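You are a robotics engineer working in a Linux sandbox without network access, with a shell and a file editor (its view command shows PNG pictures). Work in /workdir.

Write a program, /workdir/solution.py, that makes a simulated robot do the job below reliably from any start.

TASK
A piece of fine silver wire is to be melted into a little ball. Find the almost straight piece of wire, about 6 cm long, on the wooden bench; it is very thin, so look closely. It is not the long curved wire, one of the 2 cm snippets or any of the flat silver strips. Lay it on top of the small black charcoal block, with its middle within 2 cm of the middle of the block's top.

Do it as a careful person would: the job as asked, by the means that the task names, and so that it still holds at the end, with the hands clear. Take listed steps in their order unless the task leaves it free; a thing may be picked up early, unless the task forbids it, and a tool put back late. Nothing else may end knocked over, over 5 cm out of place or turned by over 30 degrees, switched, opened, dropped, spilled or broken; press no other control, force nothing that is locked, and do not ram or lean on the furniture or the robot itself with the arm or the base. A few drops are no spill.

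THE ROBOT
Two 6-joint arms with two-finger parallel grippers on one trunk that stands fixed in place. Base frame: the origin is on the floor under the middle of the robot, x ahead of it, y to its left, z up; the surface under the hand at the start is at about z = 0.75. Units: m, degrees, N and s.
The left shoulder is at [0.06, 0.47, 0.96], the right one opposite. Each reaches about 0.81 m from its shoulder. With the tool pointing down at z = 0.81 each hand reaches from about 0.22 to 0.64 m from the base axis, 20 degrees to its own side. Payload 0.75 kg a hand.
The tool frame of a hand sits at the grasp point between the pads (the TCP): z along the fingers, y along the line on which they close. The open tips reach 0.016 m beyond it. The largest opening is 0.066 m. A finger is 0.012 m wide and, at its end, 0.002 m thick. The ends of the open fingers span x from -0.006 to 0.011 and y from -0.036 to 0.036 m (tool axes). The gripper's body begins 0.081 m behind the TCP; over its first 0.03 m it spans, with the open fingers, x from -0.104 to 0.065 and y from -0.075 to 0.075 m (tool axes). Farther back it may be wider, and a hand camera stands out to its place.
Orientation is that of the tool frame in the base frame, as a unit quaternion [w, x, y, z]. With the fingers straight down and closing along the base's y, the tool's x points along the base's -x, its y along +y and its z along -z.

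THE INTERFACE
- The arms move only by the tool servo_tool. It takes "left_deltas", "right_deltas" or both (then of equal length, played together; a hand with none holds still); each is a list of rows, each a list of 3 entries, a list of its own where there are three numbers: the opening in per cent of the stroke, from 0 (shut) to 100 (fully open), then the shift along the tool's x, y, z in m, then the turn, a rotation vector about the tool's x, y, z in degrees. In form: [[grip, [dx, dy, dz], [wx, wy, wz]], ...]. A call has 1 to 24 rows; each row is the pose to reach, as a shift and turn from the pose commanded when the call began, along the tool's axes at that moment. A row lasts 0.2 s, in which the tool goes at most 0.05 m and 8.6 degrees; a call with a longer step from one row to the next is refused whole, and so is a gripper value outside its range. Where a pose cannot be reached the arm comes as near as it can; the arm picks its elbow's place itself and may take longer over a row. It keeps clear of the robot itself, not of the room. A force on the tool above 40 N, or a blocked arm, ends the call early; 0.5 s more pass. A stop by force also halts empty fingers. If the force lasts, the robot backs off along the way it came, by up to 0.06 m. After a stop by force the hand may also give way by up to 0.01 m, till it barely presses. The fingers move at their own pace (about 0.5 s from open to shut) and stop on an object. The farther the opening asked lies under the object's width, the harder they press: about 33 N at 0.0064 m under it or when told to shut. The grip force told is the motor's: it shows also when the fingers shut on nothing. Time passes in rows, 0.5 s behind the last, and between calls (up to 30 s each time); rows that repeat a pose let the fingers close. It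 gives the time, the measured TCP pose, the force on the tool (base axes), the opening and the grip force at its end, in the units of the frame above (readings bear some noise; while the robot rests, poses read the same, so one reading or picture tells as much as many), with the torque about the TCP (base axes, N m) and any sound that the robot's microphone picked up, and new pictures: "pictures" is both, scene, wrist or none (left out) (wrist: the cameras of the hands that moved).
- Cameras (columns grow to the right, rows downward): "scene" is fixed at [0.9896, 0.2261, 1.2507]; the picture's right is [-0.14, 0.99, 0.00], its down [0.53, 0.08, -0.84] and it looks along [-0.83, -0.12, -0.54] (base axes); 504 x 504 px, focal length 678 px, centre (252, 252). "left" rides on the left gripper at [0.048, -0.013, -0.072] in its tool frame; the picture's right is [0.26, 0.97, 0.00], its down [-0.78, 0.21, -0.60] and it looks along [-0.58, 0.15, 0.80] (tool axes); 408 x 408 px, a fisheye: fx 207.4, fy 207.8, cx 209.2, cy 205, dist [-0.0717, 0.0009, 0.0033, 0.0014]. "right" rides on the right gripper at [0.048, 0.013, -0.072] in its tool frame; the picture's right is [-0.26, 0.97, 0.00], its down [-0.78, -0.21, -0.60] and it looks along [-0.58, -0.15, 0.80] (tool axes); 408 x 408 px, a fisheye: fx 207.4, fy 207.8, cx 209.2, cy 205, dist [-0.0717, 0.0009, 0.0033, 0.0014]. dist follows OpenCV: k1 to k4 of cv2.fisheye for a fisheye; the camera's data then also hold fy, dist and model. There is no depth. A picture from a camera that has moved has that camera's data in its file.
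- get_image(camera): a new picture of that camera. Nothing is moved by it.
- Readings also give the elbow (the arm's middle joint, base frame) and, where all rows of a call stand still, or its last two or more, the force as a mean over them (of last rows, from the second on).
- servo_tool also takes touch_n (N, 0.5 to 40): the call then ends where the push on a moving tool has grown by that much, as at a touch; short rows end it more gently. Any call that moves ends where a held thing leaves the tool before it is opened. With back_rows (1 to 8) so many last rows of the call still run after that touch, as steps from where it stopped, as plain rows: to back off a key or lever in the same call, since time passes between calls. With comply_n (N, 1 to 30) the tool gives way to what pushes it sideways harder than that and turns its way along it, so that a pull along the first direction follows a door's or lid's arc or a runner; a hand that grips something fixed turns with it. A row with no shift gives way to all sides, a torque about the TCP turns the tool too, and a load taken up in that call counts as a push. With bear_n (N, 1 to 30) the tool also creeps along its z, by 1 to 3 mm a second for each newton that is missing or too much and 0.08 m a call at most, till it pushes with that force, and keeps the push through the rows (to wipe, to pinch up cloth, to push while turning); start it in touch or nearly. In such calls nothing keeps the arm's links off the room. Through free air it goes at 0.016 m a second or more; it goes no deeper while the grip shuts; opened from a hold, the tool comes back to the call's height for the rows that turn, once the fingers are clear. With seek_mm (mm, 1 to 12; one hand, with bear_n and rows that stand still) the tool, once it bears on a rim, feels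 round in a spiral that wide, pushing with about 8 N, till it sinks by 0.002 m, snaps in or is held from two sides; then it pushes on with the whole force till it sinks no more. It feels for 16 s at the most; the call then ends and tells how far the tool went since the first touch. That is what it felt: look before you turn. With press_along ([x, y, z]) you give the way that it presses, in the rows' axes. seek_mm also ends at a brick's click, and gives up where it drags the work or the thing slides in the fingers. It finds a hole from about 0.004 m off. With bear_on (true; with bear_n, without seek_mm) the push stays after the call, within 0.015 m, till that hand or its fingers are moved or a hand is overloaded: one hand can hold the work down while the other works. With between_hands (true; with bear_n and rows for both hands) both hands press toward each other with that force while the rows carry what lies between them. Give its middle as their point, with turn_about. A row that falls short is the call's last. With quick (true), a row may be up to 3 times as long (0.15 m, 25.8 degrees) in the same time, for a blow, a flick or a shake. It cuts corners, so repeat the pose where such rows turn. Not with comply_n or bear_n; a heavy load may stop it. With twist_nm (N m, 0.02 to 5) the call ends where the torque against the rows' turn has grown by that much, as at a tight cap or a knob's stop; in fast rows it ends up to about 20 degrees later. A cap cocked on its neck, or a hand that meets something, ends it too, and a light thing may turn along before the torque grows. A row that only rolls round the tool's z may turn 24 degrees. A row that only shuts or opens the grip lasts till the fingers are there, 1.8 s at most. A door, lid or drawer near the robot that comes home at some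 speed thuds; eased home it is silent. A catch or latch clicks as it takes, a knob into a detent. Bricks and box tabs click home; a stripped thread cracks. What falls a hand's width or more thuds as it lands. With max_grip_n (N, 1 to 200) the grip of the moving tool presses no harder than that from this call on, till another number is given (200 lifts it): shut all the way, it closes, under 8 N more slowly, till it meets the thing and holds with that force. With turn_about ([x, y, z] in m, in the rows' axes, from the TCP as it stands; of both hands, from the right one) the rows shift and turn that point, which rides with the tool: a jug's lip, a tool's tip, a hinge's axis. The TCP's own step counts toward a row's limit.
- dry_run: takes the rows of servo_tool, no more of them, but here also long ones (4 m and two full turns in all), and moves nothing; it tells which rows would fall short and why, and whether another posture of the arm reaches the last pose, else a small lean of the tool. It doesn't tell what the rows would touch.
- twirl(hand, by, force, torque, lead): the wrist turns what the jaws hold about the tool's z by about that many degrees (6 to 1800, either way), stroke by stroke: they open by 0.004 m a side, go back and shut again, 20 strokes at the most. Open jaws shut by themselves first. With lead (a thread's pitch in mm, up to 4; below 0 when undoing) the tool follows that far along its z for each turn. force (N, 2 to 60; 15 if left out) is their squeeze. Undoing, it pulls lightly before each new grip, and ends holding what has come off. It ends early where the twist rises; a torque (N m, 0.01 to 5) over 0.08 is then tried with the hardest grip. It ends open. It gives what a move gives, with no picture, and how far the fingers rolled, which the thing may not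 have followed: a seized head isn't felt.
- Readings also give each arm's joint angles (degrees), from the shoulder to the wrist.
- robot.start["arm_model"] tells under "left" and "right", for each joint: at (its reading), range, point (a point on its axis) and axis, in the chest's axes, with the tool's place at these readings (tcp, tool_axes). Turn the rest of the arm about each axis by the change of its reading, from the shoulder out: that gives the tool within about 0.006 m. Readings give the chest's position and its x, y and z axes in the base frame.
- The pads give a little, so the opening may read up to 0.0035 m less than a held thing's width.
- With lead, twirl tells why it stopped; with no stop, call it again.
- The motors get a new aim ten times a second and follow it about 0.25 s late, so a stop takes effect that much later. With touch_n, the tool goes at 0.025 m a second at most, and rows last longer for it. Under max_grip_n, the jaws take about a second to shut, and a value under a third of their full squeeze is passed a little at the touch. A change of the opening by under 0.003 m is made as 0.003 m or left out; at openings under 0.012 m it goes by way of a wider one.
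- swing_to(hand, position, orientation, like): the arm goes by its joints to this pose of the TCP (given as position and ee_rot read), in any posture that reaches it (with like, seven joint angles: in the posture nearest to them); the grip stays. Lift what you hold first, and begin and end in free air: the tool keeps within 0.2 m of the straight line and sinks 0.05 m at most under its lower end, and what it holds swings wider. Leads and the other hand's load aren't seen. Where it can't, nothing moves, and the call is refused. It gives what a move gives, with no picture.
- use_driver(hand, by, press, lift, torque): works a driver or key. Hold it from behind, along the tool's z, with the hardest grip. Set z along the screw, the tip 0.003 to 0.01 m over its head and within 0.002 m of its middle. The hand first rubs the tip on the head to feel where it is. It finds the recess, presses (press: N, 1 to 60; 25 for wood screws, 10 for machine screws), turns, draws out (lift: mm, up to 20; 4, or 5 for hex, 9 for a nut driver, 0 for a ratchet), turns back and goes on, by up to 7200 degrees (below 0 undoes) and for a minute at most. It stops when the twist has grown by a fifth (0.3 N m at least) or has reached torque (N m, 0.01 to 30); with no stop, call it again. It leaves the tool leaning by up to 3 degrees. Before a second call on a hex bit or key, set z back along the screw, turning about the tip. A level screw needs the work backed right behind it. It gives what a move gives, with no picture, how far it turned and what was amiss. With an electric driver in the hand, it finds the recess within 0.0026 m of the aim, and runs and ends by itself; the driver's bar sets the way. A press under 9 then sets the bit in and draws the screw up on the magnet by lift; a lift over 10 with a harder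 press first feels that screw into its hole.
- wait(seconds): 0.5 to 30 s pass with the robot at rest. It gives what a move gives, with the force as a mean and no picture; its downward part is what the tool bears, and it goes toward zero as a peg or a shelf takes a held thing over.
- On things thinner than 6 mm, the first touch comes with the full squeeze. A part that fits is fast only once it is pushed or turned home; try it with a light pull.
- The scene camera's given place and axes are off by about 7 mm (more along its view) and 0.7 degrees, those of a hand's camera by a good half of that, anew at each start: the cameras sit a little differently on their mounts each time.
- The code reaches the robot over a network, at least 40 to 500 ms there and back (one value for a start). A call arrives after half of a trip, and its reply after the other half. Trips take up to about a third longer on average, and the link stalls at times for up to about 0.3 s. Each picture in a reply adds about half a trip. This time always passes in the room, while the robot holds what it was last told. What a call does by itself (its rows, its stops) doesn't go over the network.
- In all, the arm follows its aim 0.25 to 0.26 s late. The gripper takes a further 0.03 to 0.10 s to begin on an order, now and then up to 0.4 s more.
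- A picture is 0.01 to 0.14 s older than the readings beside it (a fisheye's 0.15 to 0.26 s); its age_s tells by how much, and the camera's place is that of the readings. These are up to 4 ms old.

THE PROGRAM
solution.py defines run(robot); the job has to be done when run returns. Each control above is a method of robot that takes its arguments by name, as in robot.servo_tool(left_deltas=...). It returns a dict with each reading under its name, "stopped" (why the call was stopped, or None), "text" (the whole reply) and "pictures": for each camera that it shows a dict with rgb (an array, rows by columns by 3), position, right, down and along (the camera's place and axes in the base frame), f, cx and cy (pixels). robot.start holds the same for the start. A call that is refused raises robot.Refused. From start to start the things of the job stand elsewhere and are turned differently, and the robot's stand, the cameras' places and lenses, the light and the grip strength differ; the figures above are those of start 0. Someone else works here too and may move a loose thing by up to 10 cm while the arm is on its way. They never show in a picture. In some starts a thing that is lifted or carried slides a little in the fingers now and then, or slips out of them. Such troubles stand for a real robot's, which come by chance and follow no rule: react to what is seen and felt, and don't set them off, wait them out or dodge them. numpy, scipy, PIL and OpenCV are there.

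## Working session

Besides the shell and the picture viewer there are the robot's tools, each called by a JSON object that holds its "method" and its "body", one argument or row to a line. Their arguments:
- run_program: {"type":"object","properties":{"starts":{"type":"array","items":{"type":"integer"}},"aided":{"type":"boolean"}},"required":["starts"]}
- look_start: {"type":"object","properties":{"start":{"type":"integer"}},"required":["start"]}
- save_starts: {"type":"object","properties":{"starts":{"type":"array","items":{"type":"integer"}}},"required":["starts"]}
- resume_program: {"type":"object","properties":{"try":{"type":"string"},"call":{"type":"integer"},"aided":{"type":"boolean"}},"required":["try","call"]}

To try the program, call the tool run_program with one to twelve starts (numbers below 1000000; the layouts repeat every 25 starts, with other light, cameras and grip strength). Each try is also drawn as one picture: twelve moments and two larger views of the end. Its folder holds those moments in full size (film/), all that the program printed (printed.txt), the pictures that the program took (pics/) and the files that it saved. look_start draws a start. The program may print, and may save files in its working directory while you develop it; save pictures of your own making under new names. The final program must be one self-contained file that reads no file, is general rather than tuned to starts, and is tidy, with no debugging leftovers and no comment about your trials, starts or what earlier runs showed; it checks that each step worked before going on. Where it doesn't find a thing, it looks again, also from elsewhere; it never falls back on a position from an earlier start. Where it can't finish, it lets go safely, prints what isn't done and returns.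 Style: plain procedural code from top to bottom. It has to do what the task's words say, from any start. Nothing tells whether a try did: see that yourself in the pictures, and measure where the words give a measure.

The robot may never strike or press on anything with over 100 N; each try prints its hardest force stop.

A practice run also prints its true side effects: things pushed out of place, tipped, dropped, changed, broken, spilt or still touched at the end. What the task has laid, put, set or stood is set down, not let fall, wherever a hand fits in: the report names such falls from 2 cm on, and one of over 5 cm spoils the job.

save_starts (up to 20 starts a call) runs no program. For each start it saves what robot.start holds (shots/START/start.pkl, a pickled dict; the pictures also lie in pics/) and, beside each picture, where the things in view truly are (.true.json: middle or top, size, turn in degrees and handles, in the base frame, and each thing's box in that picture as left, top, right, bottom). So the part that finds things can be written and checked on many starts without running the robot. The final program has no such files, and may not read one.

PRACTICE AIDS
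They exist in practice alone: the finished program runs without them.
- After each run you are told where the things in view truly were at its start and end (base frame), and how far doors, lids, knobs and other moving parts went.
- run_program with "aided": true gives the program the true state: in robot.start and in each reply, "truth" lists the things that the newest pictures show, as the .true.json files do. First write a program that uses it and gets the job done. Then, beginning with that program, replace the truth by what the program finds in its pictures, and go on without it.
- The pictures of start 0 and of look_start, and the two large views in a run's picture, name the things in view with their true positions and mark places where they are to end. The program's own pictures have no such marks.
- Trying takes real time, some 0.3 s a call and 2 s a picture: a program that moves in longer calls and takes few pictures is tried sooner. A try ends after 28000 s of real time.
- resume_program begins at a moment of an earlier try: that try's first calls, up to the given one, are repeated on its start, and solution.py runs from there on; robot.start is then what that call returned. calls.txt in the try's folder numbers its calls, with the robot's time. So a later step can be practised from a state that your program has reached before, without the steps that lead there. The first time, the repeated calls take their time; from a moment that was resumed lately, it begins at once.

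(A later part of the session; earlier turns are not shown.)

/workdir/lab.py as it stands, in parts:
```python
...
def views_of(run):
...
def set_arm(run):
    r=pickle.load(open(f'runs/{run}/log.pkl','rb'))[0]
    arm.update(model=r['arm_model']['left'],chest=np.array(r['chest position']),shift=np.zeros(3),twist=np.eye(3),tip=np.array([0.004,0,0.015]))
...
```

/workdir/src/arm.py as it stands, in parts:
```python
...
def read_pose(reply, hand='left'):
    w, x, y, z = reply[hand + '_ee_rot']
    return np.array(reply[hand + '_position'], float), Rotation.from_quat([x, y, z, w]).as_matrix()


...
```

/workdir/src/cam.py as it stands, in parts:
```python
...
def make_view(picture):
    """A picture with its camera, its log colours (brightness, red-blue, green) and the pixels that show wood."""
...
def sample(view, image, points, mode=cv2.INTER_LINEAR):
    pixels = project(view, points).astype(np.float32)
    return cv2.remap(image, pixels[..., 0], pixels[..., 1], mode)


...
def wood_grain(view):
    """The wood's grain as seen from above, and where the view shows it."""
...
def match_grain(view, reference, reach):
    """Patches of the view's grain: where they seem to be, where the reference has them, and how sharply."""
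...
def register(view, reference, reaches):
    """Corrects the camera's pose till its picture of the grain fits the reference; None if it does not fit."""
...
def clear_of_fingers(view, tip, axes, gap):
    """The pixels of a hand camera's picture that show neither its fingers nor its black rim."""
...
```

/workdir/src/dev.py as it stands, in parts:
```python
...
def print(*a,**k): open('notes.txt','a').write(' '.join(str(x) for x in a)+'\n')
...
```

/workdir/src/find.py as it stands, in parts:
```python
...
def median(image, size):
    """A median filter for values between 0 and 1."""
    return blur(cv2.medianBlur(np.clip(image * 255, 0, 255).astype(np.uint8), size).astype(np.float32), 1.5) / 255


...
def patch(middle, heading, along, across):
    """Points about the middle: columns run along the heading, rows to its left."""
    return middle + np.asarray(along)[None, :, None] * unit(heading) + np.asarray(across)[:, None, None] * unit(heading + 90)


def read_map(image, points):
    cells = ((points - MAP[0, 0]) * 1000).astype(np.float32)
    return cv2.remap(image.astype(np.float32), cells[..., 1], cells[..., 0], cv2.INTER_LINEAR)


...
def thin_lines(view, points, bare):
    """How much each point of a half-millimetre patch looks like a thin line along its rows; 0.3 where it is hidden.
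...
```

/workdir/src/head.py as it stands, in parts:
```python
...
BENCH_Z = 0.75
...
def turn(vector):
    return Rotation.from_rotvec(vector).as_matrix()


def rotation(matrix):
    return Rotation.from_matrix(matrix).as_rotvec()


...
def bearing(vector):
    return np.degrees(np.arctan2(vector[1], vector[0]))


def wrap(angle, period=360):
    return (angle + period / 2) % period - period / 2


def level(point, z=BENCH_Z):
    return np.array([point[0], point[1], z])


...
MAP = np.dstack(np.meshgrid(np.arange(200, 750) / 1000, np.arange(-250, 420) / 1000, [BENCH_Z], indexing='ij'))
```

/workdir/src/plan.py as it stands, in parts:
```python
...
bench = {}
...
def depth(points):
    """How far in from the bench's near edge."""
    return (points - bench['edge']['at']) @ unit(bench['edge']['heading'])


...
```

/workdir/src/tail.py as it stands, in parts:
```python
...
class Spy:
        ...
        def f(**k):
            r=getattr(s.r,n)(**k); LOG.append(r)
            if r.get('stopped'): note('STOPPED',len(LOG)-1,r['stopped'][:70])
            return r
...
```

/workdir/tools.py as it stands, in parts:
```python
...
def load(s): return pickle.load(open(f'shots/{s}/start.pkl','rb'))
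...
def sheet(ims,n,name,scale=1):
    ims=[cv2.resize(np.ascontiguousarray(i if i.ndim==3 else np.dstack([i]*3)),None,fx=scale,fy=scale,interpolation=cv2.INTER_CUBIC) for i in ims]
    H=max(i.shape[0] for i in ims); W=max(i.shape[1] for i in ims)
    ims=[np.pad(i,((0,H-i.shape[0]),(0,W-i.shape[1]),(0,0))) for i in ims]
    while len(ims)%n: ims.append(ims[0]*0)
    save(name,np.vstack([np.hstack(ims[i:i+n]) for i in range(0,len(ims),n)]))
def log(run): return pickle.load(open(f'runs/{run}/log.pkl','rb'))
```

```bash
cd /workdir; for s in 28 26 27 32; do echo "== $s"; grep -E "^GX|tips|STOP" runs/043_start$s/notes.txt; done
```

```text
== 28
tips [ 1.5 -1.4 13.7] 1.4
GX lost
== 26
tips [ 6.1 -2.6 14.2] 0.5
GX (0, 20, 8) True skew -11 out 14 miss [0, 0, -9] 0.2 F 18.4 0.0 ([25, -1, 9], 1) ([25, -1, 10], 0) ([23, 0, 10], 1) ([23, 0, 10], 4)
GX   released [0, 2, 9] 0
GX (0.8, 200, 8) True skew -10 out 21 miss [-1, 1, -9] 0.1 F 26.4 0.0 ([21, -1, 10], 13) ([21, 0, 11], 14) ([19, -2, 11], 13) ([20, -1, 11], 14)
GX   released [-1, -6, 9] 180
GX (0, 200, 8) True skew 0 out 13 miss [0, 1, -7] 0.2 F 26.1 0.0 ([29, -3, 9], 161) ([28, -4, 9], 161) ([29, -3, 10], 161) ([28, -3, 10], 161)
GX   released [-3, 5, 6] 0
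GX (0, 3, 8) True skew -7 out 17 miss [1, 1, -9] 0.1 F 6.7 0.0 ([24, 0, 10], 1) ([23, -1, 11], 3) ([23, -1, 11], 5) ([23, -1, 10], 9)
GX   released [1, -1, 10] 0
GX (0.5, 200, 8) True skew 0 out 13 miss [1, -1, -8] 0.0 F 26.2 0.0 ([27, 0, 8], 4) ([27, 0, 9], 19) ([26, -1, 9], 19) ([27, -1, 9], 19)
GX   released [0, 2, 8] 0
GX (0, 10, 8) True skew -5 out 17 miss [-1, 0, -8] 0.1 F 30.8 0.0 ([25, -1, 8], 23) ([25, -1, 8], 22) ([23, -1, 8], 23) ([24, -6, -33], 0)
GX   released [20, 0, 7] 0
STOPPED 385 stopped in row 7 (left hand): the force on the tool passed its limit a
GX (0, 200, 4) True skew -14 out 16 miss [0, -1, -4] 0.0 F 31.1 0.0 ([24, 0, 4], 21) ([25, 0, 5], 21) ([23, 0, 4], 21) ([22, -1, 5], 21)
GX   released [-2, -7, 4] 180
GX (0, 6, 8) True skew 0 out 14 miss [0, 0, -9] 0.1 F 0.1 0.0001 ([27, -3, 9], 0) ([27, -4, -1], 83) ([22, -4, -11], 92) ([21, 7, -14], 97)
GX   released [22, -5, 9] 180
GX lost
== 27
tips [ 4.1  2.2 13.7] 1.3
GX (0.5, 200, 8) True skew -1 out 17 miss [2, 0, -7] 0.8 F 23.6 0.0 ([22, 0, 11], 21) ([23, -1, 11], 22) ([22, -1, 12], 23) ([22, -1, 12], 22)
GX   released [1, -4, 9] 180
GX (0, 10, 8) True skew -2 out 20 miss [0, 1, -9] 0.7 F 5.4 0.0 ([19, -2, 11], 163) ([20, -2, 12], 164) ([20, -3, 12], 166) ([20, -3, 12], 166)
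GX   released [0, 0, 9] 180
GX (0, 200, 4) True skew 3 out 24 miss [0, 1, -5] 0.2 F 25.0 0.0 ([17, 0, 4], 100) ([18, 1, 4], 93) ([19, 0, 4], 92) ([19, 0, 4], 93)
GX   released [0, 1, 5] 180
GX (0, 6, 8) True skew 2 out 15 miss [1, -1, -8] 0.1 F 0.4 0.0007 ([25, -2, 8], 86) ([26, -3, 8], 88) ([26, -3, 7], 89) ([25, -2, 6], 89)
GX   released [-1, 1, 9] 180
GX (0.1, 200, 8) True skew 0 out 22 miss [0, 1, -9] 0.0 F 19.7 0.0 ([18, 1, 13], 26) ([19, 1, 13], 25) ([19, 1, 14], 23) ([19, 0, 14], 24)
GX   released [-1, 0, 9] 0
GX (0, 200, 12) True skew 2 out 15 miss [-1, -1, -12] 0.1 F 20.6 0.0 ([27, -1, 13], 7) ([27, -1, 13], 8) ([27, -1, 13], 11) ([27, -2, 13], 10)
GX   released [0, -6, 12] 180
GX (0, 20, 8) True skew -2 out 17 miss [1, -1, -7] 0.2 F 10.8 0.0 ([22, -2, 12], 158) ([23, -2, 11], 159) ([23, -2, 11], 160) ([22, -2, 11], 159)
GX   released [0, 4, 8] 0
GX (0.8, 200, 8) True skew -1 out 20 miss [0, 0, -7] 0.0 F 25.8 0.0 ([21, 0, 9], 20) ([21, -1, 9], 20) ([21, 0, 9], 21) ([20, -1, 9], 21)
GX   released [0, -4, 7] 180
GX (0, 200, 8) True skew 2 out 18 miss [1, -1, -6] 0.0 F 24.9 0.0 ([23, -3, 7], 176) ([23, -3, 6], 175) ([22, -3, 8], 160) ([22, -3, 8], 160)
GX   released [-1, -1, 6] 180
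GX lost
== 32
tips [ 4.   0.6 13.9] 0.1
GX (0, 200, 4) True skew 0 out 14 miss [1, 1, -2] 0.0 F 21.8 0.0 ([25, 18, 2], 0) ([26, 17, -8], 0) ([-41, 17, -32], 0) ([-42, 15, -30], 0)
GX   released [18, 3, 2] 0
GX (0, 6, 8) True skew 9 out 13 miss [0, -1, -8] 0.0 F 10.6 0.0 ([27, 2, 8], 3) ([28, 2, 8], 5) ([28, 3, 5], 21) ([29, 3, 5], 20)
GX   released [0, 1, 8] 0
GX (0.1, 200, 8) True skew 14 out 16 miss [0, 0, -6] 0.1 F 27.0 0.0 ([25, 3, 7], 23) ([25, 4, 7], 23) ([26, 3, 6], 23) ([25, 4, 7], 23)
GX   released [0, 1, 5] 0
STOPPED 343 stopped in row 1 (left hand): the force on the tool passed its limit a
GX (0, 200, 12) True skew 14 out 14 miss [0, -2, -10] 0.0 F 0.1 0.0032 ([29, 2, 16], 36) ([29, 2, 17], 22) ([30, 2, 17], 20) ([30, 2, 17], 21)
GX   released [1, -1, 16] 0
GX (0, 20, 8) True skew 11 out 13 miss [0, -1, -9] 0.0 F 1.5 0.0006 ([28, 2, 12], 23) ([28, 3, 12], 23) ([29, 3, 12], 23) ([29, 4, 10], 25)
GX   released [5, -7, 10] 180
GX (0.8, 200, 8) True skew 5 out 15 miss [1, 0, -9] 0.0 F 26.2 0.0 ([24, 1, 12], 160) ([25, 2, 12], 160) ([25, 1, 10], 159) ([25, 1, 0], 157)
GX   released [0, 3, 10] 0
GX (0, 200, 8) True skew 1 out 17 miss [-1, -1, -9] 0.0 F 26.0 0.0 ([24, 1, 10], 158) ([24, 1, 10], 158) ([25, 1, 10], 159) ([24, 1, 10], 156)
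GX   released [1, 8, 9] 180
GX (0, 3, 8) True skew 1 out 14 miss [0, -1, -5] 0.0 F 1.1 0.0004 ([27, 3, 6], 3) ([28, 2, 6], 3) ([29, 3, 5], 3) ([28, 3, 5], 3)
GX   released [2, -1, 5] 0
GX (0.5, 200, 8) True skew 5 out 14 miss [0, -2, -5] 0.0 F 26.1 0.0 ([27, 3, 10], 20) ([26, 3, 9], 19) ([27, 4, 10], 20) ([27, 3, 10], 21)
GX   released [1, -2, 5] 0
GX (0, 10, 8) True skew 8 out 14 miss [0, 0, -8] 0.1 F 1.6 0.0004 ([27, 2, 10], 1) ([27, 3, 10], 1) ([28, 3, 9], 1) ([28, 2, 9], 3)
GX   released [1, -1, 9] 0
```

```bash
cd /workdir; echo == 28; cut -c1-130 runs/043_start28/notes.txt | tail -n +4; echo == 26; grep -B4 -A3 STOPPED runs/043_start26/notes.txt | cut -c1-130; tail -7 runs/043_start26/notes.txt | cut -c1-130; echo == 27; tail -6 runs/043_start27/notes.txt| cut -c1-130; echo == 32; grep -B22 -m1 "^GX" runs/043_start32/notes.txt | cut -c1-130;  grep -B3 -A2 STOPPED runs/043_start32/notes.txt | cut -c1-130; grep -c stroke runs/043_start32/notes.txt; grep -c look runs/043_start32/notes.txt
```

```text
== 28
  look [338, -9] -66 1 score 0.84 miss [1, 1] 2 truth ([345, -5, 750], -90.0, 0)
  look [338, -8] -66 1 score 0.82 miss [0, 0] 0 truth ([345, -5, 750], -90.0, 0)
stroke grip 52 tool 24 lean 1 r 0.558 land True [1, 0, 2] to [299, 8] -58 n 4
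  look [297, 9] -60 1 score 0.87 miss [-2, 0] 0 truth ([306, 10, 750], -83.0, 0)
stroke grip 52 tool 31 lean 0 r 0.522 land True [0, 0, 2] to [298, 9] -22 n 4
  look [298, 9] -27 1 score 0.81 miss [0, 1] -4 truth ([305, 11, 750], -50.0, 0)
stroke grip 52 tool -117 lean 0 r 0.524 land True [0, -1, 2] to [280, 15] 0 n 4
  look [265, 18] 1 -1 score 0.42 miss [-16, 1] 0 truth ([287, 19, 750], -22.0, 0)
stroke grip 0 tool -88 lean 1 r 0.512 land True [2, -5, 2] to [253, 18] 1 n 2
  look [263, 18] 3 -1 score 0.20 miss [-2, 0] 2 truth ([288, 19, 750], -20.0, 0)
  look [266, 18] 4 -1 score 0.29 miss [1, 0] 3 truth ([288, 19, 750], -20.0, 0)
GX lost
== 26
  look [319, 40] -18 1 score 0.85 miss [0, 0] 0 truth ([330, 33, 750], -41.0, 0)
stroke grip 52 tool -108 lean 0 r 0.516 land True [2, -1, 4] to [274, 39] -15 n 4
  look [277, 39] -16 1 score 0.71 miss [4, 0] 0 truth ([288, 33, 750], -39.0, 0)
stroke grip 0 tool -106 lean 1 r 0.507 land True [3, -3, 4] to [248, 48] -16 n 2
STOPPED 385 stopped in row 7 (left hand): the force on the tool passed its limit a
  look [251, 50] -14 1 score 0.55 miss [0, 1] 2 truth ([263, 42, 750], -36.0, 0)
GX (0, 200, 4) True skew -14 out 16 miss [0, -1, -4] 0.0 F 31.1 0.0 ([24, 0, 4], 21) ([25, 0, 5], 21) ([23, 0, 4], 21) ([22, -1, 5
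GX   released [-2, -7, 4] 180
  look [320, 48] 36 -1 score 0.71 miss [3, 4] 0 truth ([331, 36, 750], 59.0, 180)
stroke grip 52 tool -54 lean 1 r 0.512 land True [-1, -2, 4] to [276, 48] 33 n 4
  look [272, 47] 34 -1 score 0.55 miss [-2, 0] 0 truth ([287, 37, 750], 55.0, 180)
stroke grip 52 tool -56 lean 0 r 0.488 land True [-1, -1, 3] to [268, 48] 0 n 3
  look [271, 53] 17 1 score 0.23 miss [4, 4] 18 truth ([278, 46, 750], -8.0, 0)
  look [222, 62] -61 -1 score 0.26 miss [-44, 13] -60 truth ([278, 46, 750], -8.0, 0)
GX lost
== 27
GX   released [-1, -1, 6] 180
  look [318, 109] -1 -1 score 0.82 miss [0, 0] 0 truth ([310, 118, 750], 23.0, 180)
stroke grip 52 tool -91 lean 0 r 0.420 land True [0, 1, 2] to [289, 108] 0 n 3
  look [279, 109] 5 -1 score 0.28 miss [-9, 0] 6 truth ([278, 118, 750], 24.0, 180)
  look [289, 108] -2 -1 score 0.26 miss [1, -1] -2 truth ([278, 118, 750], 24.0, 180)
GX lost
== 32
  look [359, 218] -68 1 score 0.74 miss [-3, 0] -2 truth ([344, 207, 750], -91.0, 0)
stroke grip 52 tool 22 lean 0 r 0.395 land True [2, 2, 0] to [350, 229] -32 n 4
  look [355, 221] -58 1 score 0.16 miss [7, -2] -26 truth ([334, 206, 750], -48.0, 180)
  look [353, 221] -71 -1 score 0.72 miss [6, -3] -40 truth ([334, 206, 750], -48.0, 180)
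  look [353, 221] -72 -1 score 0.64 miss [0, 0] 0 truth ([334, 206, 750], -48.0, 180)
stroke grip 52 tool 19 lean 1 r 0.383 land True [-2, -2, -2] to [357, 223] -46 n 4
  look [354, 222] -58 -1 score 0.75 miss [-2, -2] -10 truth ([336, 206, 750], -34.0, 180)
stroke grip 52 tool 32 lean 1 r 0.386 land True [0, 0, -1] to [348, 230] -27 n 4
  look [353, 228] -44 -1 score 0.72 miss [4, 0] -17 truth ([336, 212, 750], -19.0, 180)
stroke grip 52 tool 46 lean 1 r 0.381 land True [0, 0, -1] to [337, 231] -8 n 4
  look [346, 231] -34 -1 score 0.71 miss [8, 3] -26 truth ([330, 213, 750], -11.0, 180)
  look [347, 230] -35 -1 score 0.78 miss [2, 0] -1 truth ([330, 213, 750], -11.0, 180)
stroke grip 52 tool 55 lean 0 r 0.379 land True [3, 0, -1] to [329, 229] -2 n 4
  look [325, 235] -25 -1 score 0.09 miss [-5, 7] -24 truth ([322, 210, 750], -8.0, 180)
  look [338, 227] -33 -1 score 0.70 miss [8, -1] -32 truth ([322, 210, 750], -8.0, 180)
  look [340, 227] -32 -1 score 0.62 miss [2, 1] 0 truth ([322, 210, 750], -8.0, 180)
stroke grip 52 tool 58 lean 0 r 0.372 land True [-2, 0, -1] to [323, 226] 0 n 4
  look [326, 228] -15 -1 score 0.71 miss [3, 3] -16 truth ([310, 210, 750], 8.0, 180)
stroke grip 52 tool 75 lean 1 r 0.359 land True [-3, 4, -1] to [298, 207] 0 n 4
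  look [298, 211] 2 1 score 0.58 miss [0, 2] 2 truth ([283, 198, 750], -22.0, 0)
stroke grip 0 tool 92 lean 0 r 0.366 land True [1, -1, -1] to [277, 210] 2 n 2
  look [282, 210] 0 1 score 0.58 miss [6, 1] -2 truth ([265, 197, 750], -22.0, 0)
GX (0, 200, 4) True skew 0 out 14 miss [1, 1, -2] 0.0 F 21.8 0.0 ([25, 18, 2], 0) ([26, 17, -8], 0) ([-41, 17, -32], 0) ([-42, 15,
  look [304, 209] 14 1 score 0.68 miss [7, 3] 4 truth ([286, 196, 750], -9.0, 0)
stroke grip 0 tool -76 lean 0 r 0.366 land True [0, 1, 0] to [277, 202] 14 n 2
  look [282, 204] 14 1 score 0.57 miss [6, 1] 0 truth ([262, 190, 750], -10.0, 0)
STOPPED 343 stopped in row 1 (left hand): the force on the tool passed its limit a
GX (0, 200, 12) True skew 14 out 14 miss [0, -2, -10] 0.0 F 0.1 0.0032 ([29, 2, 16], 36) ([29, 2, 17], 22) ([30, 2, 17], 20) ([30,
GX   released [1, -1, 16] 0
31
101
```

```bash
cd /workdir; cat >> lab.py <<'E'
def note(*a): pass
exec(open('src/job.py').read())
def load_run(run):
    L=pickle.load(open(f'runs/{run}/log.pkl','rb'))
    fs=sorted(glob.glob(f'runs/{run}/bench*.pkl'),key=lambda f:int(f.split('bench')[-1][:-4]))
    bench.update(pickle.load(open(fs[0],'rb'))); set_arm(run)
    return L
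def view_at(L,i):
    r=L[i]; v=make_view(r['pictures']['left']); p,R,g,t=r['pose']; v['clear']=clear_of_fingers(v,p+R@t,R,g); v.update(r['view']); return v
def looks(L): return [i for i,r in enumerate(L) if 'view' in r]
def wtruth(r):
    w=[t for t in r.get('truth',[]) if t['name']=='short silver wire']
    return w[0] if w else None
E
cat > t1.py <<'E'
exec(open('lab.py').read())
ims=[]
for run,ks,g in (('043_start28',(-3,-2),(280,16,0)),('043_start26',(-2,),(266,55,15)),('043_start27',(-2,),(284,109,0))):
    L=load_run(run)
    for k in ks:
        i=looks(L)[k]; v=view_at(L,i)
        P=patch(level(np.array(g[:2])/1000),g[2],np.arange(-.06,.06,.0005),np.arange(-.03,.03,.0005))
        bare=(depth(MAP)<0.004).astype('f4')
        a=sample(v,v['rgb'],P,cv2.INTER_CUBIC); e=thin_lines(v,P,bare); o=read_map(bench['things'],P)
        e=(np.dstack([e,e,np.maximum(e,o)])*255).astype('u1')
        ims.append(np.vstack([cv2.resize(v['rgb'][:300],(360,265)),cv2.resize(np.vstack([a,e]),None,fx=1.5,fy=1.5)]))
sheet(ims,4,'t.png',1.1)
E
python3 t1.py
```

```text
(no output)
```

View /workdir/t.png

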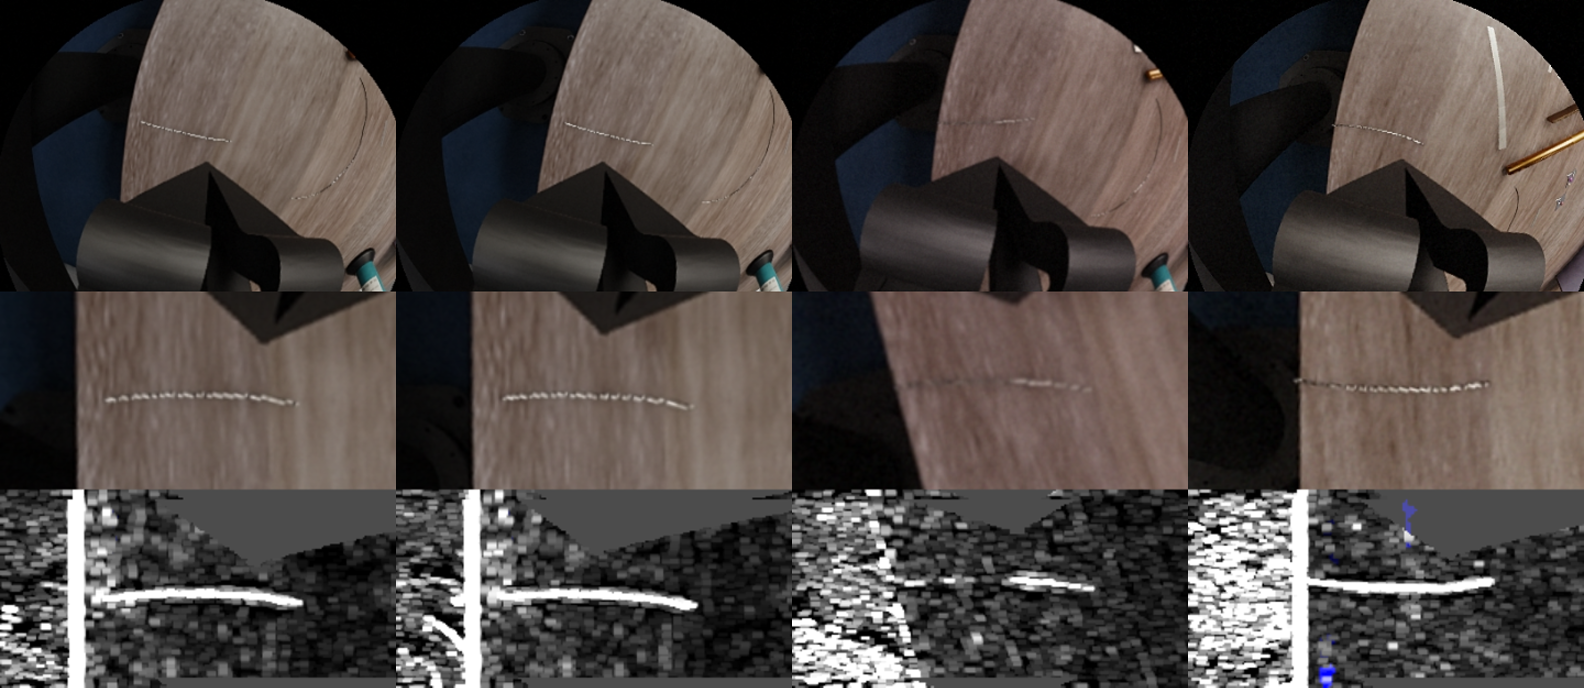

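```bash
cd /workdir; head -22 runs/043_start32/notes.txt | cut -c1-130; cat > t1.py <<'E'
exec(open('lab.py').read())
L=load_run('043_start32')
last=None
for i,r in enumerate(L[:345]):
    w=wtruth(r)
    if w and r.get('left_position') is not None and (225<i<300 or 330<i<345): print(i,np.round(r['left_position'],3),r['left_finger_gap'],r['left_contact_force'],w['centre'],w['yaw'],w['tilt']) if (w['centre']!=last or i>336) else None; last=w['centre']
E
python3 t1.py | tail -32
```

```text
tips [ 4.   0.6 13.9] 0.1
survey 8 block [507, 173, 750] 25 0.57 torch [587, 49, 750] edge 267
guesses 0.75[353, 210] 0.45[374, -147] 0.40[576, 237] 0.38[657, 58]
  look [353, 210] -66 1 score 0.66 miss [0, 0] 0 truth ([337, 201, 750], -90.0, 0)
  look [352, 212] -65 1 score 0.79 miss [-3, 0] 0 truth ([337, 201, 750], -90.0, 0)
stroke grip 52 tool 25 lean 0 r 0.392 land True [0, 0, -1] to [356, 224] -36 n 4
  look [361, 211] -63 1 score 0.29 miss [12, -7] -26 truth ([344, 207, 750], -91.0, 0)
  look [360, 216] -66 1 score 0.50 miss [8, -5] -30 truth ([344, 207, 750], -91.0, 0)
  look [359, 218] -68 1 score 0.74 miss [-3, 0] -2 truth ([344, 207, 750], -91.0, 0)
stroke grip 52 tool 22 lean 0 r 0.395 land True [2, 2, 0] to [350, 229] -32 n 4
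  look [355, 221] -58 1 score 0.16 miss [7, -2] -26 truth ([334, 206, 750], -48.0, 180)
  look [353, 221] -71 -1 score 0.72 miss [6, -3] -40 truth ([334, 206, 750], -48.0, 180)
  look [353, 221] -72 -1 score 0.64 miss [0, 0] 0 truth ([334, 206, 750], -48.0, 180)
stroke grip 52 tool 19 lean 1 r 0.383 land True [-2, -2, -2] to [357, 223] -46 n 4
  look [354, 222] -58 -1 score 0.75 miss [-2, -2] -10 truth ([336, 206, 750], -34.0, 180)
stroke grip 52 tool 32 lean 1 r 0.386 land True [0, 0, -1] to [348, 230] -27 n 4
  look [353, 228] -44 -1 score 0.72 miss [4, 0] -17 truth ([336, 212, 750], -19.0, 180)
stroke grip 52 tool 46 lean 1 r 0.381 land True [0, 0, -1] to [337, 231] -8 n 4
  look [346, 231] -34 -1 score 0.71 miss [8, 3] -26 truth ([330, 213, 750], -11.0, 180)
  look [347, 230] -35 -1 score 0.78 miss [2, 0] -1 truth ([330, 213, 750], -11.0, 180)
stroke grip 52 tool 55 lean 0 r 0.379 land True [3, 0, -1] to [329, 229] -2 n 4
  look [325, 235] -25 -1 score 0.09 miss [-5, 7] -24 truth ([322, 210, 750], -8.0, 180)
240 [0.29  0.215 0.769] 0.015 [8.4, -7.1, -8.3] [0.315, 0.227, 0.752] 4.0 61
241 [0.288 0.215 0.799] 0.015 [-1.8, 1.4, -10.9] [0.315, 0.229, 0.75] -7.0 0
249 [0.312 0.219 0.766] 0.0338 [-9.5, 8.2, 11.4] [0.315, 0.228, 0.75] -7.0 2
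250 [0.305 0.212 0.765] 0.0347 [13.5, -5.0, 12.8] [0.31, 0.222, 0.75] -8.0 1
251 [0.296 0.204 0.766] 0.0347 [12.6, -5.0, 12.4] [0.302, 0.216, 0.75] -8.0 0
252 [0.287 0.195 0.766] 0.0331 [12.1, -2.9, 12.6] [0.294, 0.208, 0.75] -7.0 1
253 [0.279 0.189 0.766] 0.0334 [-0.9, 8.2, 12.7] [0.286, 0.202, 0.75] -8.0 2
264 [0.294 0.193 0.766] 0.0 [-6.8, 6.5, 10.1] [0.286, 0.202, 0.751] -8.0 5
266 [0.283 0.187 0.765] 0.0 [15.0, -7.1, 13.8] [0.276, 0.198, 0.751] -9.0 4
267 [0.269 0.185 0.765] 0.0 [12.4, -8.4, 11.6] [0.264, 0.195, 0.75] -9.0 3
268 [0.269 0.185 0.765] 0.0 [-7.9, 9.2, 12.8] [0.263, 0.195, 0.751] -9.0 5
269 [0.272 0.181 0.774] 0.0 [1.2, -3.9, -7.2] [0.264, 0.195, 0.75] -9.0 0
283 [0.237 0.183 0.76 ] 0.0 [-2.4, 3.6, -0.6] [0.263, 0.198, 0.752] -2.0 23
284 [0.238 0.183 0.774] 0.0 [2.6, -1.2, -8.6] [0.263, 0.199, 0.766] -2.0 23
285 [0.302 0.201 0.794] 0.0 [-11.3, 8.8, 2.2] [0.327, 0.216, 0.786] -3.0 23
287 [0.308 0.199 0.799] 0.0 [10.6, -10.7, -7.4] [0.313, 0.228, 0.788] 59.0 24
288 [0.304 0.204 0.794] 0.0 [-8.2, 9.6, 2.2] [0.329, 0.219, 0.786] -3.0 23
290 [0.29  0.195 0.768] 0.0 [4.9, -3.0, 5.3] [0.315, 0.21, 0.76] -2.0 24
291 [0.288 0.196 0.769] 0.0 [11.2, -9.6, -7.8] [0.313, 0.21, 0.761] -3.0 24
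292 [0.284 0.198 0.766] 0.0 [-8.8, 7.8, 3.6] [0.309, 0.212, 0.758] -2.0 23
293 [0.289 0.196 0.77 ] 0.0 [2.1, -3.2, -8.2] [0.315, 0.21, 0.762] -3.0 25
294 [0.286 0.197 0.767] 0.0 [-5.8, 4.7, 4.8] [0.311, 0.212, 0.758] -2.0 24
295 [0.286 0.197 0.766] 0.015 [-7.8, 6.3, 3.3] [0.312, 0.212, 0.75] -3.0 0
331 [0.239 0.176 0.773] 0.015 [4.2, -2.7, 5.7] [0.262, 0.19, 0.75] -10.0 0
337 [0.237 0.177 0.756] 0.0145 [-2.1, 0.7, 14.2] [0.262, 0.19, 0.75] -10.0 0
338 [0.237 0.177 0.756] 0.0144 [0.3, -1.5, 18.3] [0.262, 0.19, 0.75] -10.0 0
339 [0.237 0.177 0.756] 0.0144 [-5.0, 0.0, 21.5] [0.262, 0.19, 0.75] -10.0 0
340 [0.237 0.177 0.756] 0.0145 [-3.7, -3.0, 25.7] [0.262, 0.19, 0.75] -10.0 0
341 [0.236 0.177 0.755] 0.0145 [-5.6, -2.4, 27.2] [0.262, 0.19, 0.75] -10.0 0
342 [0.237 0.177 0.755] 0.0145 [-7.1, -3.5, 28.9] [0.262, 0.19, 0.75] -10.0 0
343 [0.234 0.182 0.749] 0.0032 [5.4, -4.3, -1.1] [0.26, 0.197, 0.75] 0.0 36
344 [0.234 0.178 0.781] 0.0 [4.9, -7.2, -9.0] [0.26, 0.194, 0.783] -1.0 22
```

```bash
cd /workdir; cat > t2.py <<'E'
exec(open('lab.py').read())
def hit(at,axes,local):
    rays=local@axes.T
    return at[:2]+rays[:,:2]*((BENCH_Z-at[2])/rays[:,2:])
def bundle(scene,views,ref):
    data=[]
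    for v in views:
        m=match_grain(v,ref,4); m=m[np.linalg.norm(m[:,:2]-m[:,3:5],axis=1)<0.003]
        data.append(((m[:,:3]-v['at'])@v['axes'],(np.c_[m[:,3:5],m[:,2]]-scene['at'])@scene['axes'],m[:,5:]/np.median(m[:,5:])))
    def res(x):
        x=x.reshape(-1,6); out=[x[0,:3]/0.006,x[0,3:]/0.01]
        for v,(a,b,w),y in zip(views,data,x[1:]):
            out+=[((hit(v['at']+y[:3],turn(y[3:])@v['axes'],a)-hit(scene['at']+x[0,:3],turn(x[0,3:])@scene['axes'],b))*w).ravel()/0.0005,(v['at']+y[:3]-v['raw'][0])/0.02]
        return np.concatenate(out)
    f=least_squares(res,np.zeros(6*len(views)+6),loss='cauchy',x_scale=0.01); return f.x.reshape(-1,6),np.median(np.abs(res(f.x*0))),np.median(np.abs(f.fun))
for run in sys.argv[1:]:
    scene,V,T=views_of(run); t=time.time()
    ref=wood_grain(scene)
    x,a,b=bundle(scene,V[:8],ref)
    print(run,'scene',np.round(x[0,:3]*1000,1),np.round(np.degrees(x[0,3:]),2),'res %.2f %.2f'%(a,b),'t %.1f'%(time.time()-t))
    print('   tilt x',np.round(np.degrees(x[1:,3]),1),'y',np.round(np.degrees(x[1:,4]),1),'z',np.round(x[1:,2]*1000))
    s2=dict(scene,at=scene['at']+x[0,:3],axes=turn(x[0,3:])@scene['axes']); ref2=wood_grain(s2)
    o=[]
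    for v in V[8:14]:
        a=register(v,ref,(14,5,3)); b=register(v,ref2,(35,12,5,3))
        if a and b: o.append((np.round(np.degrees(rotation(b['axes']@a['axes'].T))[:2],1).tolist(),round((b['at'][2]-a['at'][2])*1000,1)))
    print('   close',o)
E
python3 t2.py 043_start32 043_start28 043_start26 043_start27 042_start2 042_start7 042_start1 2>&1 | sed 's/np.float64//g'
```

```text
043_start32 scene [-745.  -165.9 -806.6] [-0.01  0.01  0.  ] res 0.77 0.00 t 3.3
   tilt x [-0.   0.2 -0.  -0.   0.   0.  -0.  -0.1] y [-0.1  0.6  0.1  0.1 -0.   0.1 -0.1  0. ] z [-261. -261. -284. -199. -195. -192. -197. -206.]
   close []
043_start28 scene [-362.3 -212.6 -677.2] [ 0.01 -0.03  0.  ] res 0.41 0.00 t 2.6
   tilt x [ 0. -0.  0. -0. -0. -0.  0. -0.] y [-0.   0.1 -0.   0.  -0.  -0.  -0.  -0.1] z [-267. -258. -280. -197. -196. -198. -196. -202.]
   close []
043_start26 scene [-352.4  -58.7 -775. ] [-0.   -0.01  0.  ] res 0.62 0.00 t 2.3
   tilt x [-0.  -0.1  0.  -0.1 -0.1 -0.1 -0.  -0. ] y [-0.1 -0.1 -0.   0.  -0.   0.  -0.  -0. ] z [-272. -258. -284. -195. -194. -187. -198. -204.]
   close []
043_start27 scene [ 376.4 -232.  -691.8] [ 0.01  0.01 -0.  ] res 0.58 0.00 t 2.6
   tilt x [ 1.   0.1  0.1 -0.   0.  -0.  -0.1 -0. ] y [ 0.6  0.1 -0.  -0.1 -0.  -0.   0.  -0. ] z [-254. -269. -273. -200. -188. -198. -202. -199.]
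   close []
042_start2 scene [-354.8  116.6 -693.3] [-0.   -0.01 -0.  ] res 0.66 0.00 t 2.3
   tilt x [ 0.1  0.1 -0.  -0.2  0.  -0.   0.  -0. ] y [ 0.1  0.3  0.  -0.1  0.1  0.  -0.  -0.1] z [-276. -264. -287. -203. -203. -209. -209. -208.]
   close []
042_start7 scene [-397.5 -121.6 -700.7] [-0.01  0.01  0.  ] res 0.44 0.00 t 2.1
   tilt x [ 0.   0.2 -0.  -0.1  0.  -0.   0.  -0. ] y [ 0.   0.4  0.  -0.   0.  -0.   0.  -0. ] z [-272. -261. -283. -194. -197. -202. -196. -206.]
   close []
042_start1 scene [-373.3   -3.7 -748.6] [ 0.   -0.01  0.  ] res 0.50 0.00 t 2.7
   tilt x [-0.   0.1  0.  -0.  -0.  -0.  -0.  -0. ] y [-0.   0.2  0.   0.   0.  -0.  -0.  -0.1] z [-262. -256. -278. -195. -192. -195. -194. -200.]
   close []
```

```bash
cd /workdir; python3 - <<'E'
s=open('t2.py').read()
a=s.index('    def res(x):'); b=s.index('for run in')
s=s[:a]+'''    def res(x):
        x=x.reshape(-1,6); out=[x[0,:3]/0.006,x[0,3:]/0.01]
        for v,(a,b,w),y in zip(views,data,x[1:]):
            at=v['at']+y[:3]
            out+=[((hit(at,turn(y[3:])@v['axes'],a)-hit(scene['at']+x[0,:3],turn(x[0,3:])@scene['axes'],b))*w).ravel()/0.0005*(v['at'][2]-BENCH_Z)/(at[2]-BENCH_Z),(v['at']+y[:3]-v['raw'][0])/0.02]
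        return np.concatenate(out)
    f=least_squares(res,np.zeros(6*len(views)+6),loss='soft_l1',x_scale=0.01); return f.x.reshape(-1,6),np.median(np.abs(res(f.x*0))),np.median(np.abs(f.fun))
'''+s[b:]
open('t2.py','w').write(s)
E
python3 t2.py 043_start32 043_start28 043_start26 043_start27 042_start2 042_start7 042_start1 2>&1 | sed 's/np.float64//g'
```

```text
043_start32 scene [-1.3 -0.8  0.9] [-0.61  0.62  0.78] res 0.77 0.58 t 2.2
   tilt x [-0.1 -0.2 -0.1 -0.2 -0.1  0.   0.  -0. ] y [0.2 0.3 0.2 0.  0.1 0.  0.2 0. ] z [6. 5. 6. 4. 5. 4. 5. 5.]
   close [([0.1, -0.2], (2.0)), ([0.0, -0.1], (2.2)), ([0.3, 0.0], (3.0)), ([-0.1, 0.0], (2.6)), ([0.0, -0.1], (2.3)), ([-0.1, -0.4], (2.4))]
043_start28 scene [-0.5 -1.4  1. ] [ 0.16 -0.38  0.29] res 0.41 0.36 t 1.8
   tilt x [ 0. -0. -0. -0.  0. -0.  0. -0.] y [-0.2 -0.2 -0.2 -0.2 -0.2 -0.1 -0.1 -0.1] z [-2. -1. -2. -1. -1. -2. -2. -2.]
   close [([-0.1, -0.0], (-0.9)), ([-0.1, -0.0], (-0.9)), ([-0.1, 0.0], (-0.7)), ([-0.1, -0.0], (-1.1)), ([-0.2, -0.0], (-1.0)), ([-0.2, 0.0], (-1.0))]
043_start26 scene [-6.4 -5.7  2. ] [-0.03 -1.05  0.25] res 0.62 0.49 t 1.8
   tilt x [-0.  -0.2 -0.2 -0.2 -0.  -0.1 -0.2 -0.2] y [-0.3 -0.3 -0.3 -0.2 -0.2 -0.1 -0.2 -0.1] z [-4. -3. -4. -2. -3. -3. -3. -3.]
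   close [([-0.0, 0.0], (-1.6)), ([-0.1, 0.0], (-1.6)), ([0.0, 0.2], (-1.1)), ([0.0, -0.1], (-2.4)), ([-0.4, 0.1], (-2.0)), ([-0.2, -0.1], (-2.2))]
043_start27 scene [2.7 3.4 2. ] [0.79 0.5  0.3 ] res 0.58 0.40 t 1.7
   tilt x [1.9 0.3 0.2 0.2 0.3 0.4 0.2 0.3] y [-0.4  0.7  0.4  0.3  0.3  0.1  0.2  0.2] z [ 3. -4. -3. -3. -2. -3. -2. -2.]
   close [([0.4, -0.1], (-2.2)), ([0.3, -0.1], (-2.2)), ([0.3, -0.1], (-2.1)), ([0.7, -0.1], (-2.0)), ([0.1, -0.3], (-1.9)), ([0.2, 0.0], (-1.5))]
042_start2 scene [ 5.   4.4 -1.5] [-0.21 -0.46  0.4 ] res 0.66 0.60 t 1.7
   tilt x [ 0.1 -0.  -0.2 -0.2 -0.   0.  -0.2 -0.1] y [ 0.1  0.2 -0.1 -0.2  0.  -0.  -0.1 -0.1] z [-2. -2. -3. -2. -2. -2. -3. -3.]
   close [([-0.0, -0.1], (-1.7)), ([-0.0, -0.1], (-1.6)), ([0.1, -0.1], (-1.5)), ([-0.1, 0.0], (-1.5)), ([0.2, -0.1], (-1.6)), ([0.3, 0.0], (-1.5))]
042_start7 scene [-6.  -1.7  1.2] [-0.16  0.16  0.37] res 0.44 0.43 t 1.7
   tilt x [-0.  -0.  -0.  -0.1 -0.  -0.  -0.  -0. ] y [0.1 0.2 0.1 0.1 0.1 0.  0.1 0. ] z [2. 1. 1. 1. 1. 1. 1. 1.]
   close [([0.0, -0.0], (0.6)), ([-0.0, -0.0], (0.5)), ([0.0, -0.0], (0.5)), ([-0.0, -0.1], (0.4)), ([0.0, 0.0], (0.7)), ([-0.0, 0.5], (0.2))]
042_start1 scene [-1.1 -3.   1.1] [ 0.07 -0.32  0.25] res 0.50 0.49 t 1.8
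   tilt x [ 0.   0.  -0.  -0.1  0.   0.  -0.  -0. ] y [-0.1 -0.  -0.1 -0.1 -0.1 -0.  -0.1 -0.1] z [-1. -1. -1. -1. -1. -1. -1. -1.]
   close [([-0.0, -0.0], (-0.6)), ([-0.0, -0.0], (-0.6)), ([0.0, -0.1], (-0.7)), ([-0.1, 0.0], (-0.6)), ([-0.1, 0.1], (-0.4)), ([-0.0, -0.4], (-0.3))]
```

```bash
cd /workdir; cat > t3.py <<'E'
exec(open('lab.py').read())
def strokes(run,n=99):
    L=load_run(run); tw=np.eye(3); sh=np.zeros(3); cur=[]; k=0
    for i,r in enumerate(L):
        if 'view' in r:
            v=make_view(r['pictures']['left']); p,R,g,t=r['pose']; tip=p+R@t
            tw=r['view']['axes']@v['axes'].T; sh=r['view']['at']+tw@(tip-v['at'])-tip
            if cur and k<n:
                print(run[4:],i,' | '.join(cur)); k+=1
            cur=[]
        elif r.get('left_position') is not None and 'tip' in locals() and 0.03<r['left_finger_gap']<0.04:
            p,R=read_pose(r); z=(p+R@t+sh)[2]-BENCH_Z; A=tw@R; w=wtruth(r)
            if z<0.0045 and w: cur.append('%.1f° h%d w%d%s'%(np.degrees(A[2,1]),wrap(bearing(-A[:,0])+90,180),wrap(w['yaw']+(23.5 if w['tilt']<90 else -23.5),180),'' if w['tilt']<10 else '*' if w['tilt']>170 else '~'))
for a in sys.argv[1:]:
    run,n=a.split(':'); strokes(run,int(n))
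E
python3 t3.py 043_start32:8 042_start7:3 042_start2:4 042_start1:3 043_start28:3
```

```text
start32 51 -0.4° h-65 w-66 | 0.4° h-64 w-66 | 0.3° h-64 w-66 | 0.3° h-66 w-66 | 0.2° h-58 w-65 | 0.3° h-42 w-64 | -0.1° h-36 w-67 | -0.3° h-36 w-67
start32 72 -0.1° h-67 w-67 | -0.1° h-67 w-67 | 0.1° h-57 w-65 | -0.3° h-46 w-64~ | -0.2° h-37 w-81~ | -0.1° h-31 w-71* | -0.1° h-31 w-71*
start32 89 -0.7° h-71 w-71* | 0.7° h-71 w-71* | 0.7° h-71 w-71* | 0.5° h-70 w-72* | 0.4° h-65 w-71* | 0.5° h-60 w-69* | 0.2° h-47 w-57* | 0.5° h-46 w-57*
start32 106 -0.4° h-57 w-57* | -0.6° h-57 w-57* | 0.5° h-57 w-57* | 0.7° h-57 w-57* | 0.4° h-51 w-54* | 0.2° h-40 w-50* | -0.2° h-36 w-49* | -0.1° h-26 w-42* | -0.2° h-26 w-42*
start32 119 -0.5° h-44 w-42* | 0.6° h-43 w-42* | 0.6° h-43 w-42* | 0.1° h-32 w-40* | -0.5° h-22 w-36* | 0.2° h-11 w-36* | -0.2° h-7 w-34* | -0.2° h-7 w-34*
start32 138 -0.6° h-34 w-34* | -0.5° h-35 w-34* | -0.4° h-35 w-34* | -0.4° h-35 w-34* | 0.4° h-24 w-33* | 0.4° h-11 w-33* | 0.0° h-4 w-32* | -0.1° h-1 w-31* | -0.3° h-1 w-31*
start32 159 -0.2° h-32 w-31* | 0.5° h-32 w-31* | 0.5° h-32 w-31* | 0.6° h-15 w-29* | -0.0° h-4 w-19* | 0.2° h0 w-15* | 0.2° h0 w-15* | 0.3° h0 w-15*
start32 176 -0.6° h-14 w-15* | -0.6° h-14 w-15* | -0.4° h-14 w-15* | 0.7° h-14 w-15* | 0.7° h-14 w-15* | 0.9° h-14 w-15* | 0.6° h-14 w-15* | 0.0° h-8 w-10* | -0.2° h0 w-10* | -0.0° h0 w-18~
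start7 51 -0.5° h-66 w-66 | -0.2° h-66 w-66 | 0.1° h-66 w-67 | -0.0° h-67 w-67 | -0.0° h-67 w-67 | -0.1° h-67 w-67 | -0.1° h-67 w-67
start7 64 0.0° h-68 w-67 | 0.3° h-68 w-67 | 0.5° h-67 w-66 | -0.1° h-62 w-62 | 0.1° h-53 w-53 | 0.2° h-38 w-37 | 0.5° h-38 w-38
start7 81 -1.1° h-39 w-38 | -0.6° h-38 w-38 | -0.9° h-39 w-38 | 0.2° h-38 w-38 | 0.3° h-38 w-38 | 0.6° h-22 w-33 | -0.0° h-9 w-20 | 0.2° h0 w-15 | 0.1° h0 w-15 | 0.6° h0 w-15
start2 53 -0.4° h-64 w-66 | -0.4° h-64 w-66 | 0.6° h-66 w-68 | 0.9° h-67 w-68 | 0.5° h-67 w-72~ | -0.7° h-67 w-64~ | -0.8° h-68 w-64~
start2 66 0.3° h-75 w-77 | 0.3° h-75 w-77 | 0.3° h-74 w-75 | 0.7° h-74 w-76 | 0.3° h-75 w-77 | -1.1° h-68 w-69* | -0.9° h-68 w-69*
start2 79 -0.1° h-69 w-69* | -0.1° h-69 w-69* | -0.6° h-59 w-66* | -1.1° h-52 w-61* | -1.6° h-37 w-39~ | -1.4° h-37 w-37~
start2 93 -0.4° h-52 w-51 | -0.1° h-52 w-51 | -0.2° h-44 w-43 | -0.4° h-37 w-37 | -0.9° h-22 w-24 | -0.8° h-14 w-15 | -0.7° h-14 w-15
start1 58 0.1° h-67 w-66 | 0.1° h-67 w-66 | 0.5° h-59 w-63 | 0.3° h-53 w-56 | 0.7° h-37 w-41 | 0.6° h-29 w-35 | 0.8° h-29 w-35
start1 70 0.5° h-36 w-35 | 0.4° h-36 w-35 | -0.7° h-22 w-30 | -0.7° h-8 w-27 | -0.5° h-5 w-24 | -0.2° h0 w-19 | -0.2° h0 w-19
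start1 83 0.1° h-20 w-19 | -0.0° h-20 w-19 | -0.5° h-5 w-6 | -0.3° h0 w0 | -0.4° h0 w0 | -0.1° h0 w0 | -0.1° h0 w0
start28 54 -0.5° h-66 w-66 | -0.5° h-66 w-66 | 0.4° h-66 w-67 | 0.4° h-67 w-67 | -0.1° h-66 w-66 | -0.1° h-59 w-59 | -0.1° h-59 w-59
start28 70 -0.3° h-59 w-59 | -0.3° h-59 w-59 | 0.2° h-52 w-53 | 0.3° h-45 w-47 | 0.7° h-30 w-31 | 0.3° h-22 w-26 | 0.3° h-22 w-26
start28 86 -0.1° h-26 w-26 | -0.1° h-26 w-26 | -0.3° h-16 w-15 | -0.6° h-4 w-4 | -0.7° h0 w0 | -0.3° h1 w1 | -0.2° h0 w1
```

```bash
cd /workdir; cat > t4.py <<'E'
exec(open('lab.py').read())
def show(run,a,b):
    L=load_run(run); tw=np.eye(3); sh=np.zeros(3)
    for i,r in enumerate(L[:b]):
        if 'view' in r:
            v=make_view(r['pictures']['left']); p,R,g,t=r['pose']; tip=p+R@t
            tw=r['view']['axes']@v['axes'].T; sh=r['view']['at']+tw@(tip-v['at'])-tip
        elif r.get('left_position') is not None and i>=a:
            p,R=read_pose(r); P=p+R@t+sh; A=tw@R; w=wtruth(r)
            print(i,np.round(P*1000-[0,0,750],1),'lev %.1f pitch %.1f h%d'%(np.degrees(A[2,1]),np.degrees(A[2,0]),wrap(bearing(-A[:,0])+90,180)),r['left_finger_gap'],r['left_contact_force'],w['centre'],w['yaw'],w['tilt'])
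show(sys.argv[1],int(sys.argv[2]),int(sys.argv[3]))
E
python3 t4.py 043_start32 124 137; python3 t4.py 043_start32 40 50;  python3 t4.py 042_start7 55 63
```

```text
124 [347.9 227.6   3.4] lev -0.6 pitch 0.2 h-34 0.034 [0.5, -1.4, 6.0] [0.33, 0.213, 0.75] -11.0 180
125 [347.2 228.8   7.4] lev -0.3 pitch 0.2 h-34 0.034 [7.7, -8.4, -9.5] [0.33, 0.213, 0.75] -11.0 180
126 [348.9 229.2   3. ] lev -0.5 pitch -0.0 h-35 0.034 [-9.0, 9.4, 5.5] [0.33, 0.213, 0.75] -11.0 180
127 [352.1 226.1   8.2] lev -1.6 pitch 0.0 h-35 0.034 [2.1, -1.5, -8.6] [0.33, 0.213, 0.75] -11.0 180
128 [349.1 228.2  -0.8] lev -0.4 pitch -0.2 h-35 0.034 [-3.7, 5.5, 12.1] [0.33, 0.213, 0.75] -11.0 178
129 [349.2 228.1  -0.8] lev -0.4 pitch -0.2 h-35 0.0343 [-3.3, 4.0, 12.3] [0.33, 0.213, 0.751] -11.0 176
130 [346.8 229.   -1.2] lev 0.4 pitch -0.2 h-24 0.034 [7.3, -7.1, 12.2] [0.329, 0.213, 0.75] -10.0 180
131 [345.  230.8  -1.3] lev 0.4 pitch -0.6 h-11 0.0333 [11.0, -4.5, 11.1] [0.328, 0.213, 0.75] -10.0 179
132 [336.4 228.1  -1.4] lev 0.0 pitch 0.1 h-4 0.0331 [13.6, -6.0, 10.2] [0.323, 0.211, 0.75] -9.0 177
133 [332.7 228.   -1.6] lev -0.1 pitch -0.1 h-1 0.0327 [16.8, -6.8, 10.8] [0.322, 0.21, 0.75] -8.0 180
134 [333.7 228.2  -1.6] lev -0.3 pitch -0.1 h-1 0.034 [-4.1, 8.1, 14.2] [0.322, 0.21, 0.75] -8.0 180
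135 [336.  224.1   6.1] lev -1.0 pitch 1.0 h-1 0.034 [1.6, -1.4, -10.3] [0.322, 0.21, 0.75] -8.0 180
136 [335.3 224.8  32.4] lev -0.9 pitch 0.9 h-1 0.034 [-2.4, 1.7, -8.9] [0.322, 0.21, 0.75] -8.0 180
40 [355.4 210.9   4.4] lev -0.4 pitch -0.0 h-65 0.034 [3.9, -1.6, 4.8] [0.337, 0.201, 0.75] -90.0 0
41 [352.9 212.9  -1.2] lev 0.4 pitch 0.0 h-64 0.034 [-3.3, 2.9, 10.5] [0.337, 0.201, 0.75] -90.0 1
42 [353.  212.9  -1.4] lev 0.3 pitch -0.1 h-64 0.0339 [-3.3, 3.6, 13.5] [0.337, 0.201, 0.75] -90.0 1
43 [359.3 219.2  -1.5] lev 0.3 pitch -0.0 h-66 0.0342 [-4.4, -0.7, 10.5] [0.343, 0.206, 0.75] -90.0 1
44 [360.4 218.7  -1.3] lev 0.2 pitch -0.1 h-58 0.0338 [0.9, -2.4, 11.5] [0.344, 0.207, 0.75] -89.0 1
45 [360.5 222.4  -1.7] lev 0.3 pitch -0.4 h-42 0.0331 [11.4, -13.7, 12.5] [0.344, 0.207, 0.751] -88.0 6
46 [356.6 224.7  -1.9] lev -0.1 pitch -0.1 h-36 0.0333 [16.0, -10.3, 11.4] [0.344, 0.207, 0.75] -91.0 0
47 [356.9 224.8  -1.8] lev -0.3 pitch -0.2 h-36 0.0336 [-0.9, 2.3, 11.9] [0.344, 0.207, 0.75] -91.0 0
48 [359.7 221.6   6.4] lev -1.4 pitch 0.0 h-36 0.034 [6.5, -6.5, -10.2] [0.344, 0.207, 0.75] -91.0 0
49 [358.2 222.4  32.6] lev -1.3 pitch 0.1 h-36 0.034 [-2.3, 2.7, -9.2] [0.344, 0.207, 0.75] -91.0 0
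55 [297.  192.7   2. ] lev 0.3 pitch 0.1 h-68 0.0345 [3.0, -3.1, 8.8] [0.294, 0.194, 0.751] -91.0 3
56 [289.7 192.5   2. ] lev 0.5 pitch 0.4 h-67 0.0345 [16.5, -10.5, 13.5] [0.287, 0.194, 0.751] -90.0 5
57 [285.9 191.5   2.1] lev -0.1 pitch 0.2 h-62 0.0345 [14.9, -10.9, 11.3] [0.283, 0.194, 0.751] -86.0 4
58 [282.4 192.1   2. ] lev 0.1 pitch 0.3 h-53 0.0347 [9.1, -14.9, 10.6] [0.278, 0.195, 0.75] -77.0 1
59 [285.8 193.7   1.9] lev 0.2 pitch -0.1 h-38 0.0338 [-3.8, -4.7, 13.6] [0.28, 0.197, 0.75] -61.0 0
60 [285.4 194.6   2.1] lev 0.5 pitch -0.2 h-38 0.0343 [1.9, -2.0, 7.1] [0.28, 0.198, 0.75] -62.0 1
61 [287.3 192.   13.2] lev -0.6 pitch 0.1 h-38 0.034 [6.4, -8.0, -9.5] [0.279, 0.198, 0.75] -62.0 0
62 [286.7 192.2  32.9] lev -0.8 pitch 0.2 h-38 0.034 [0.2, 0.4, -8.9] [0.279, 0.198, 0.75] -62.0 0
```

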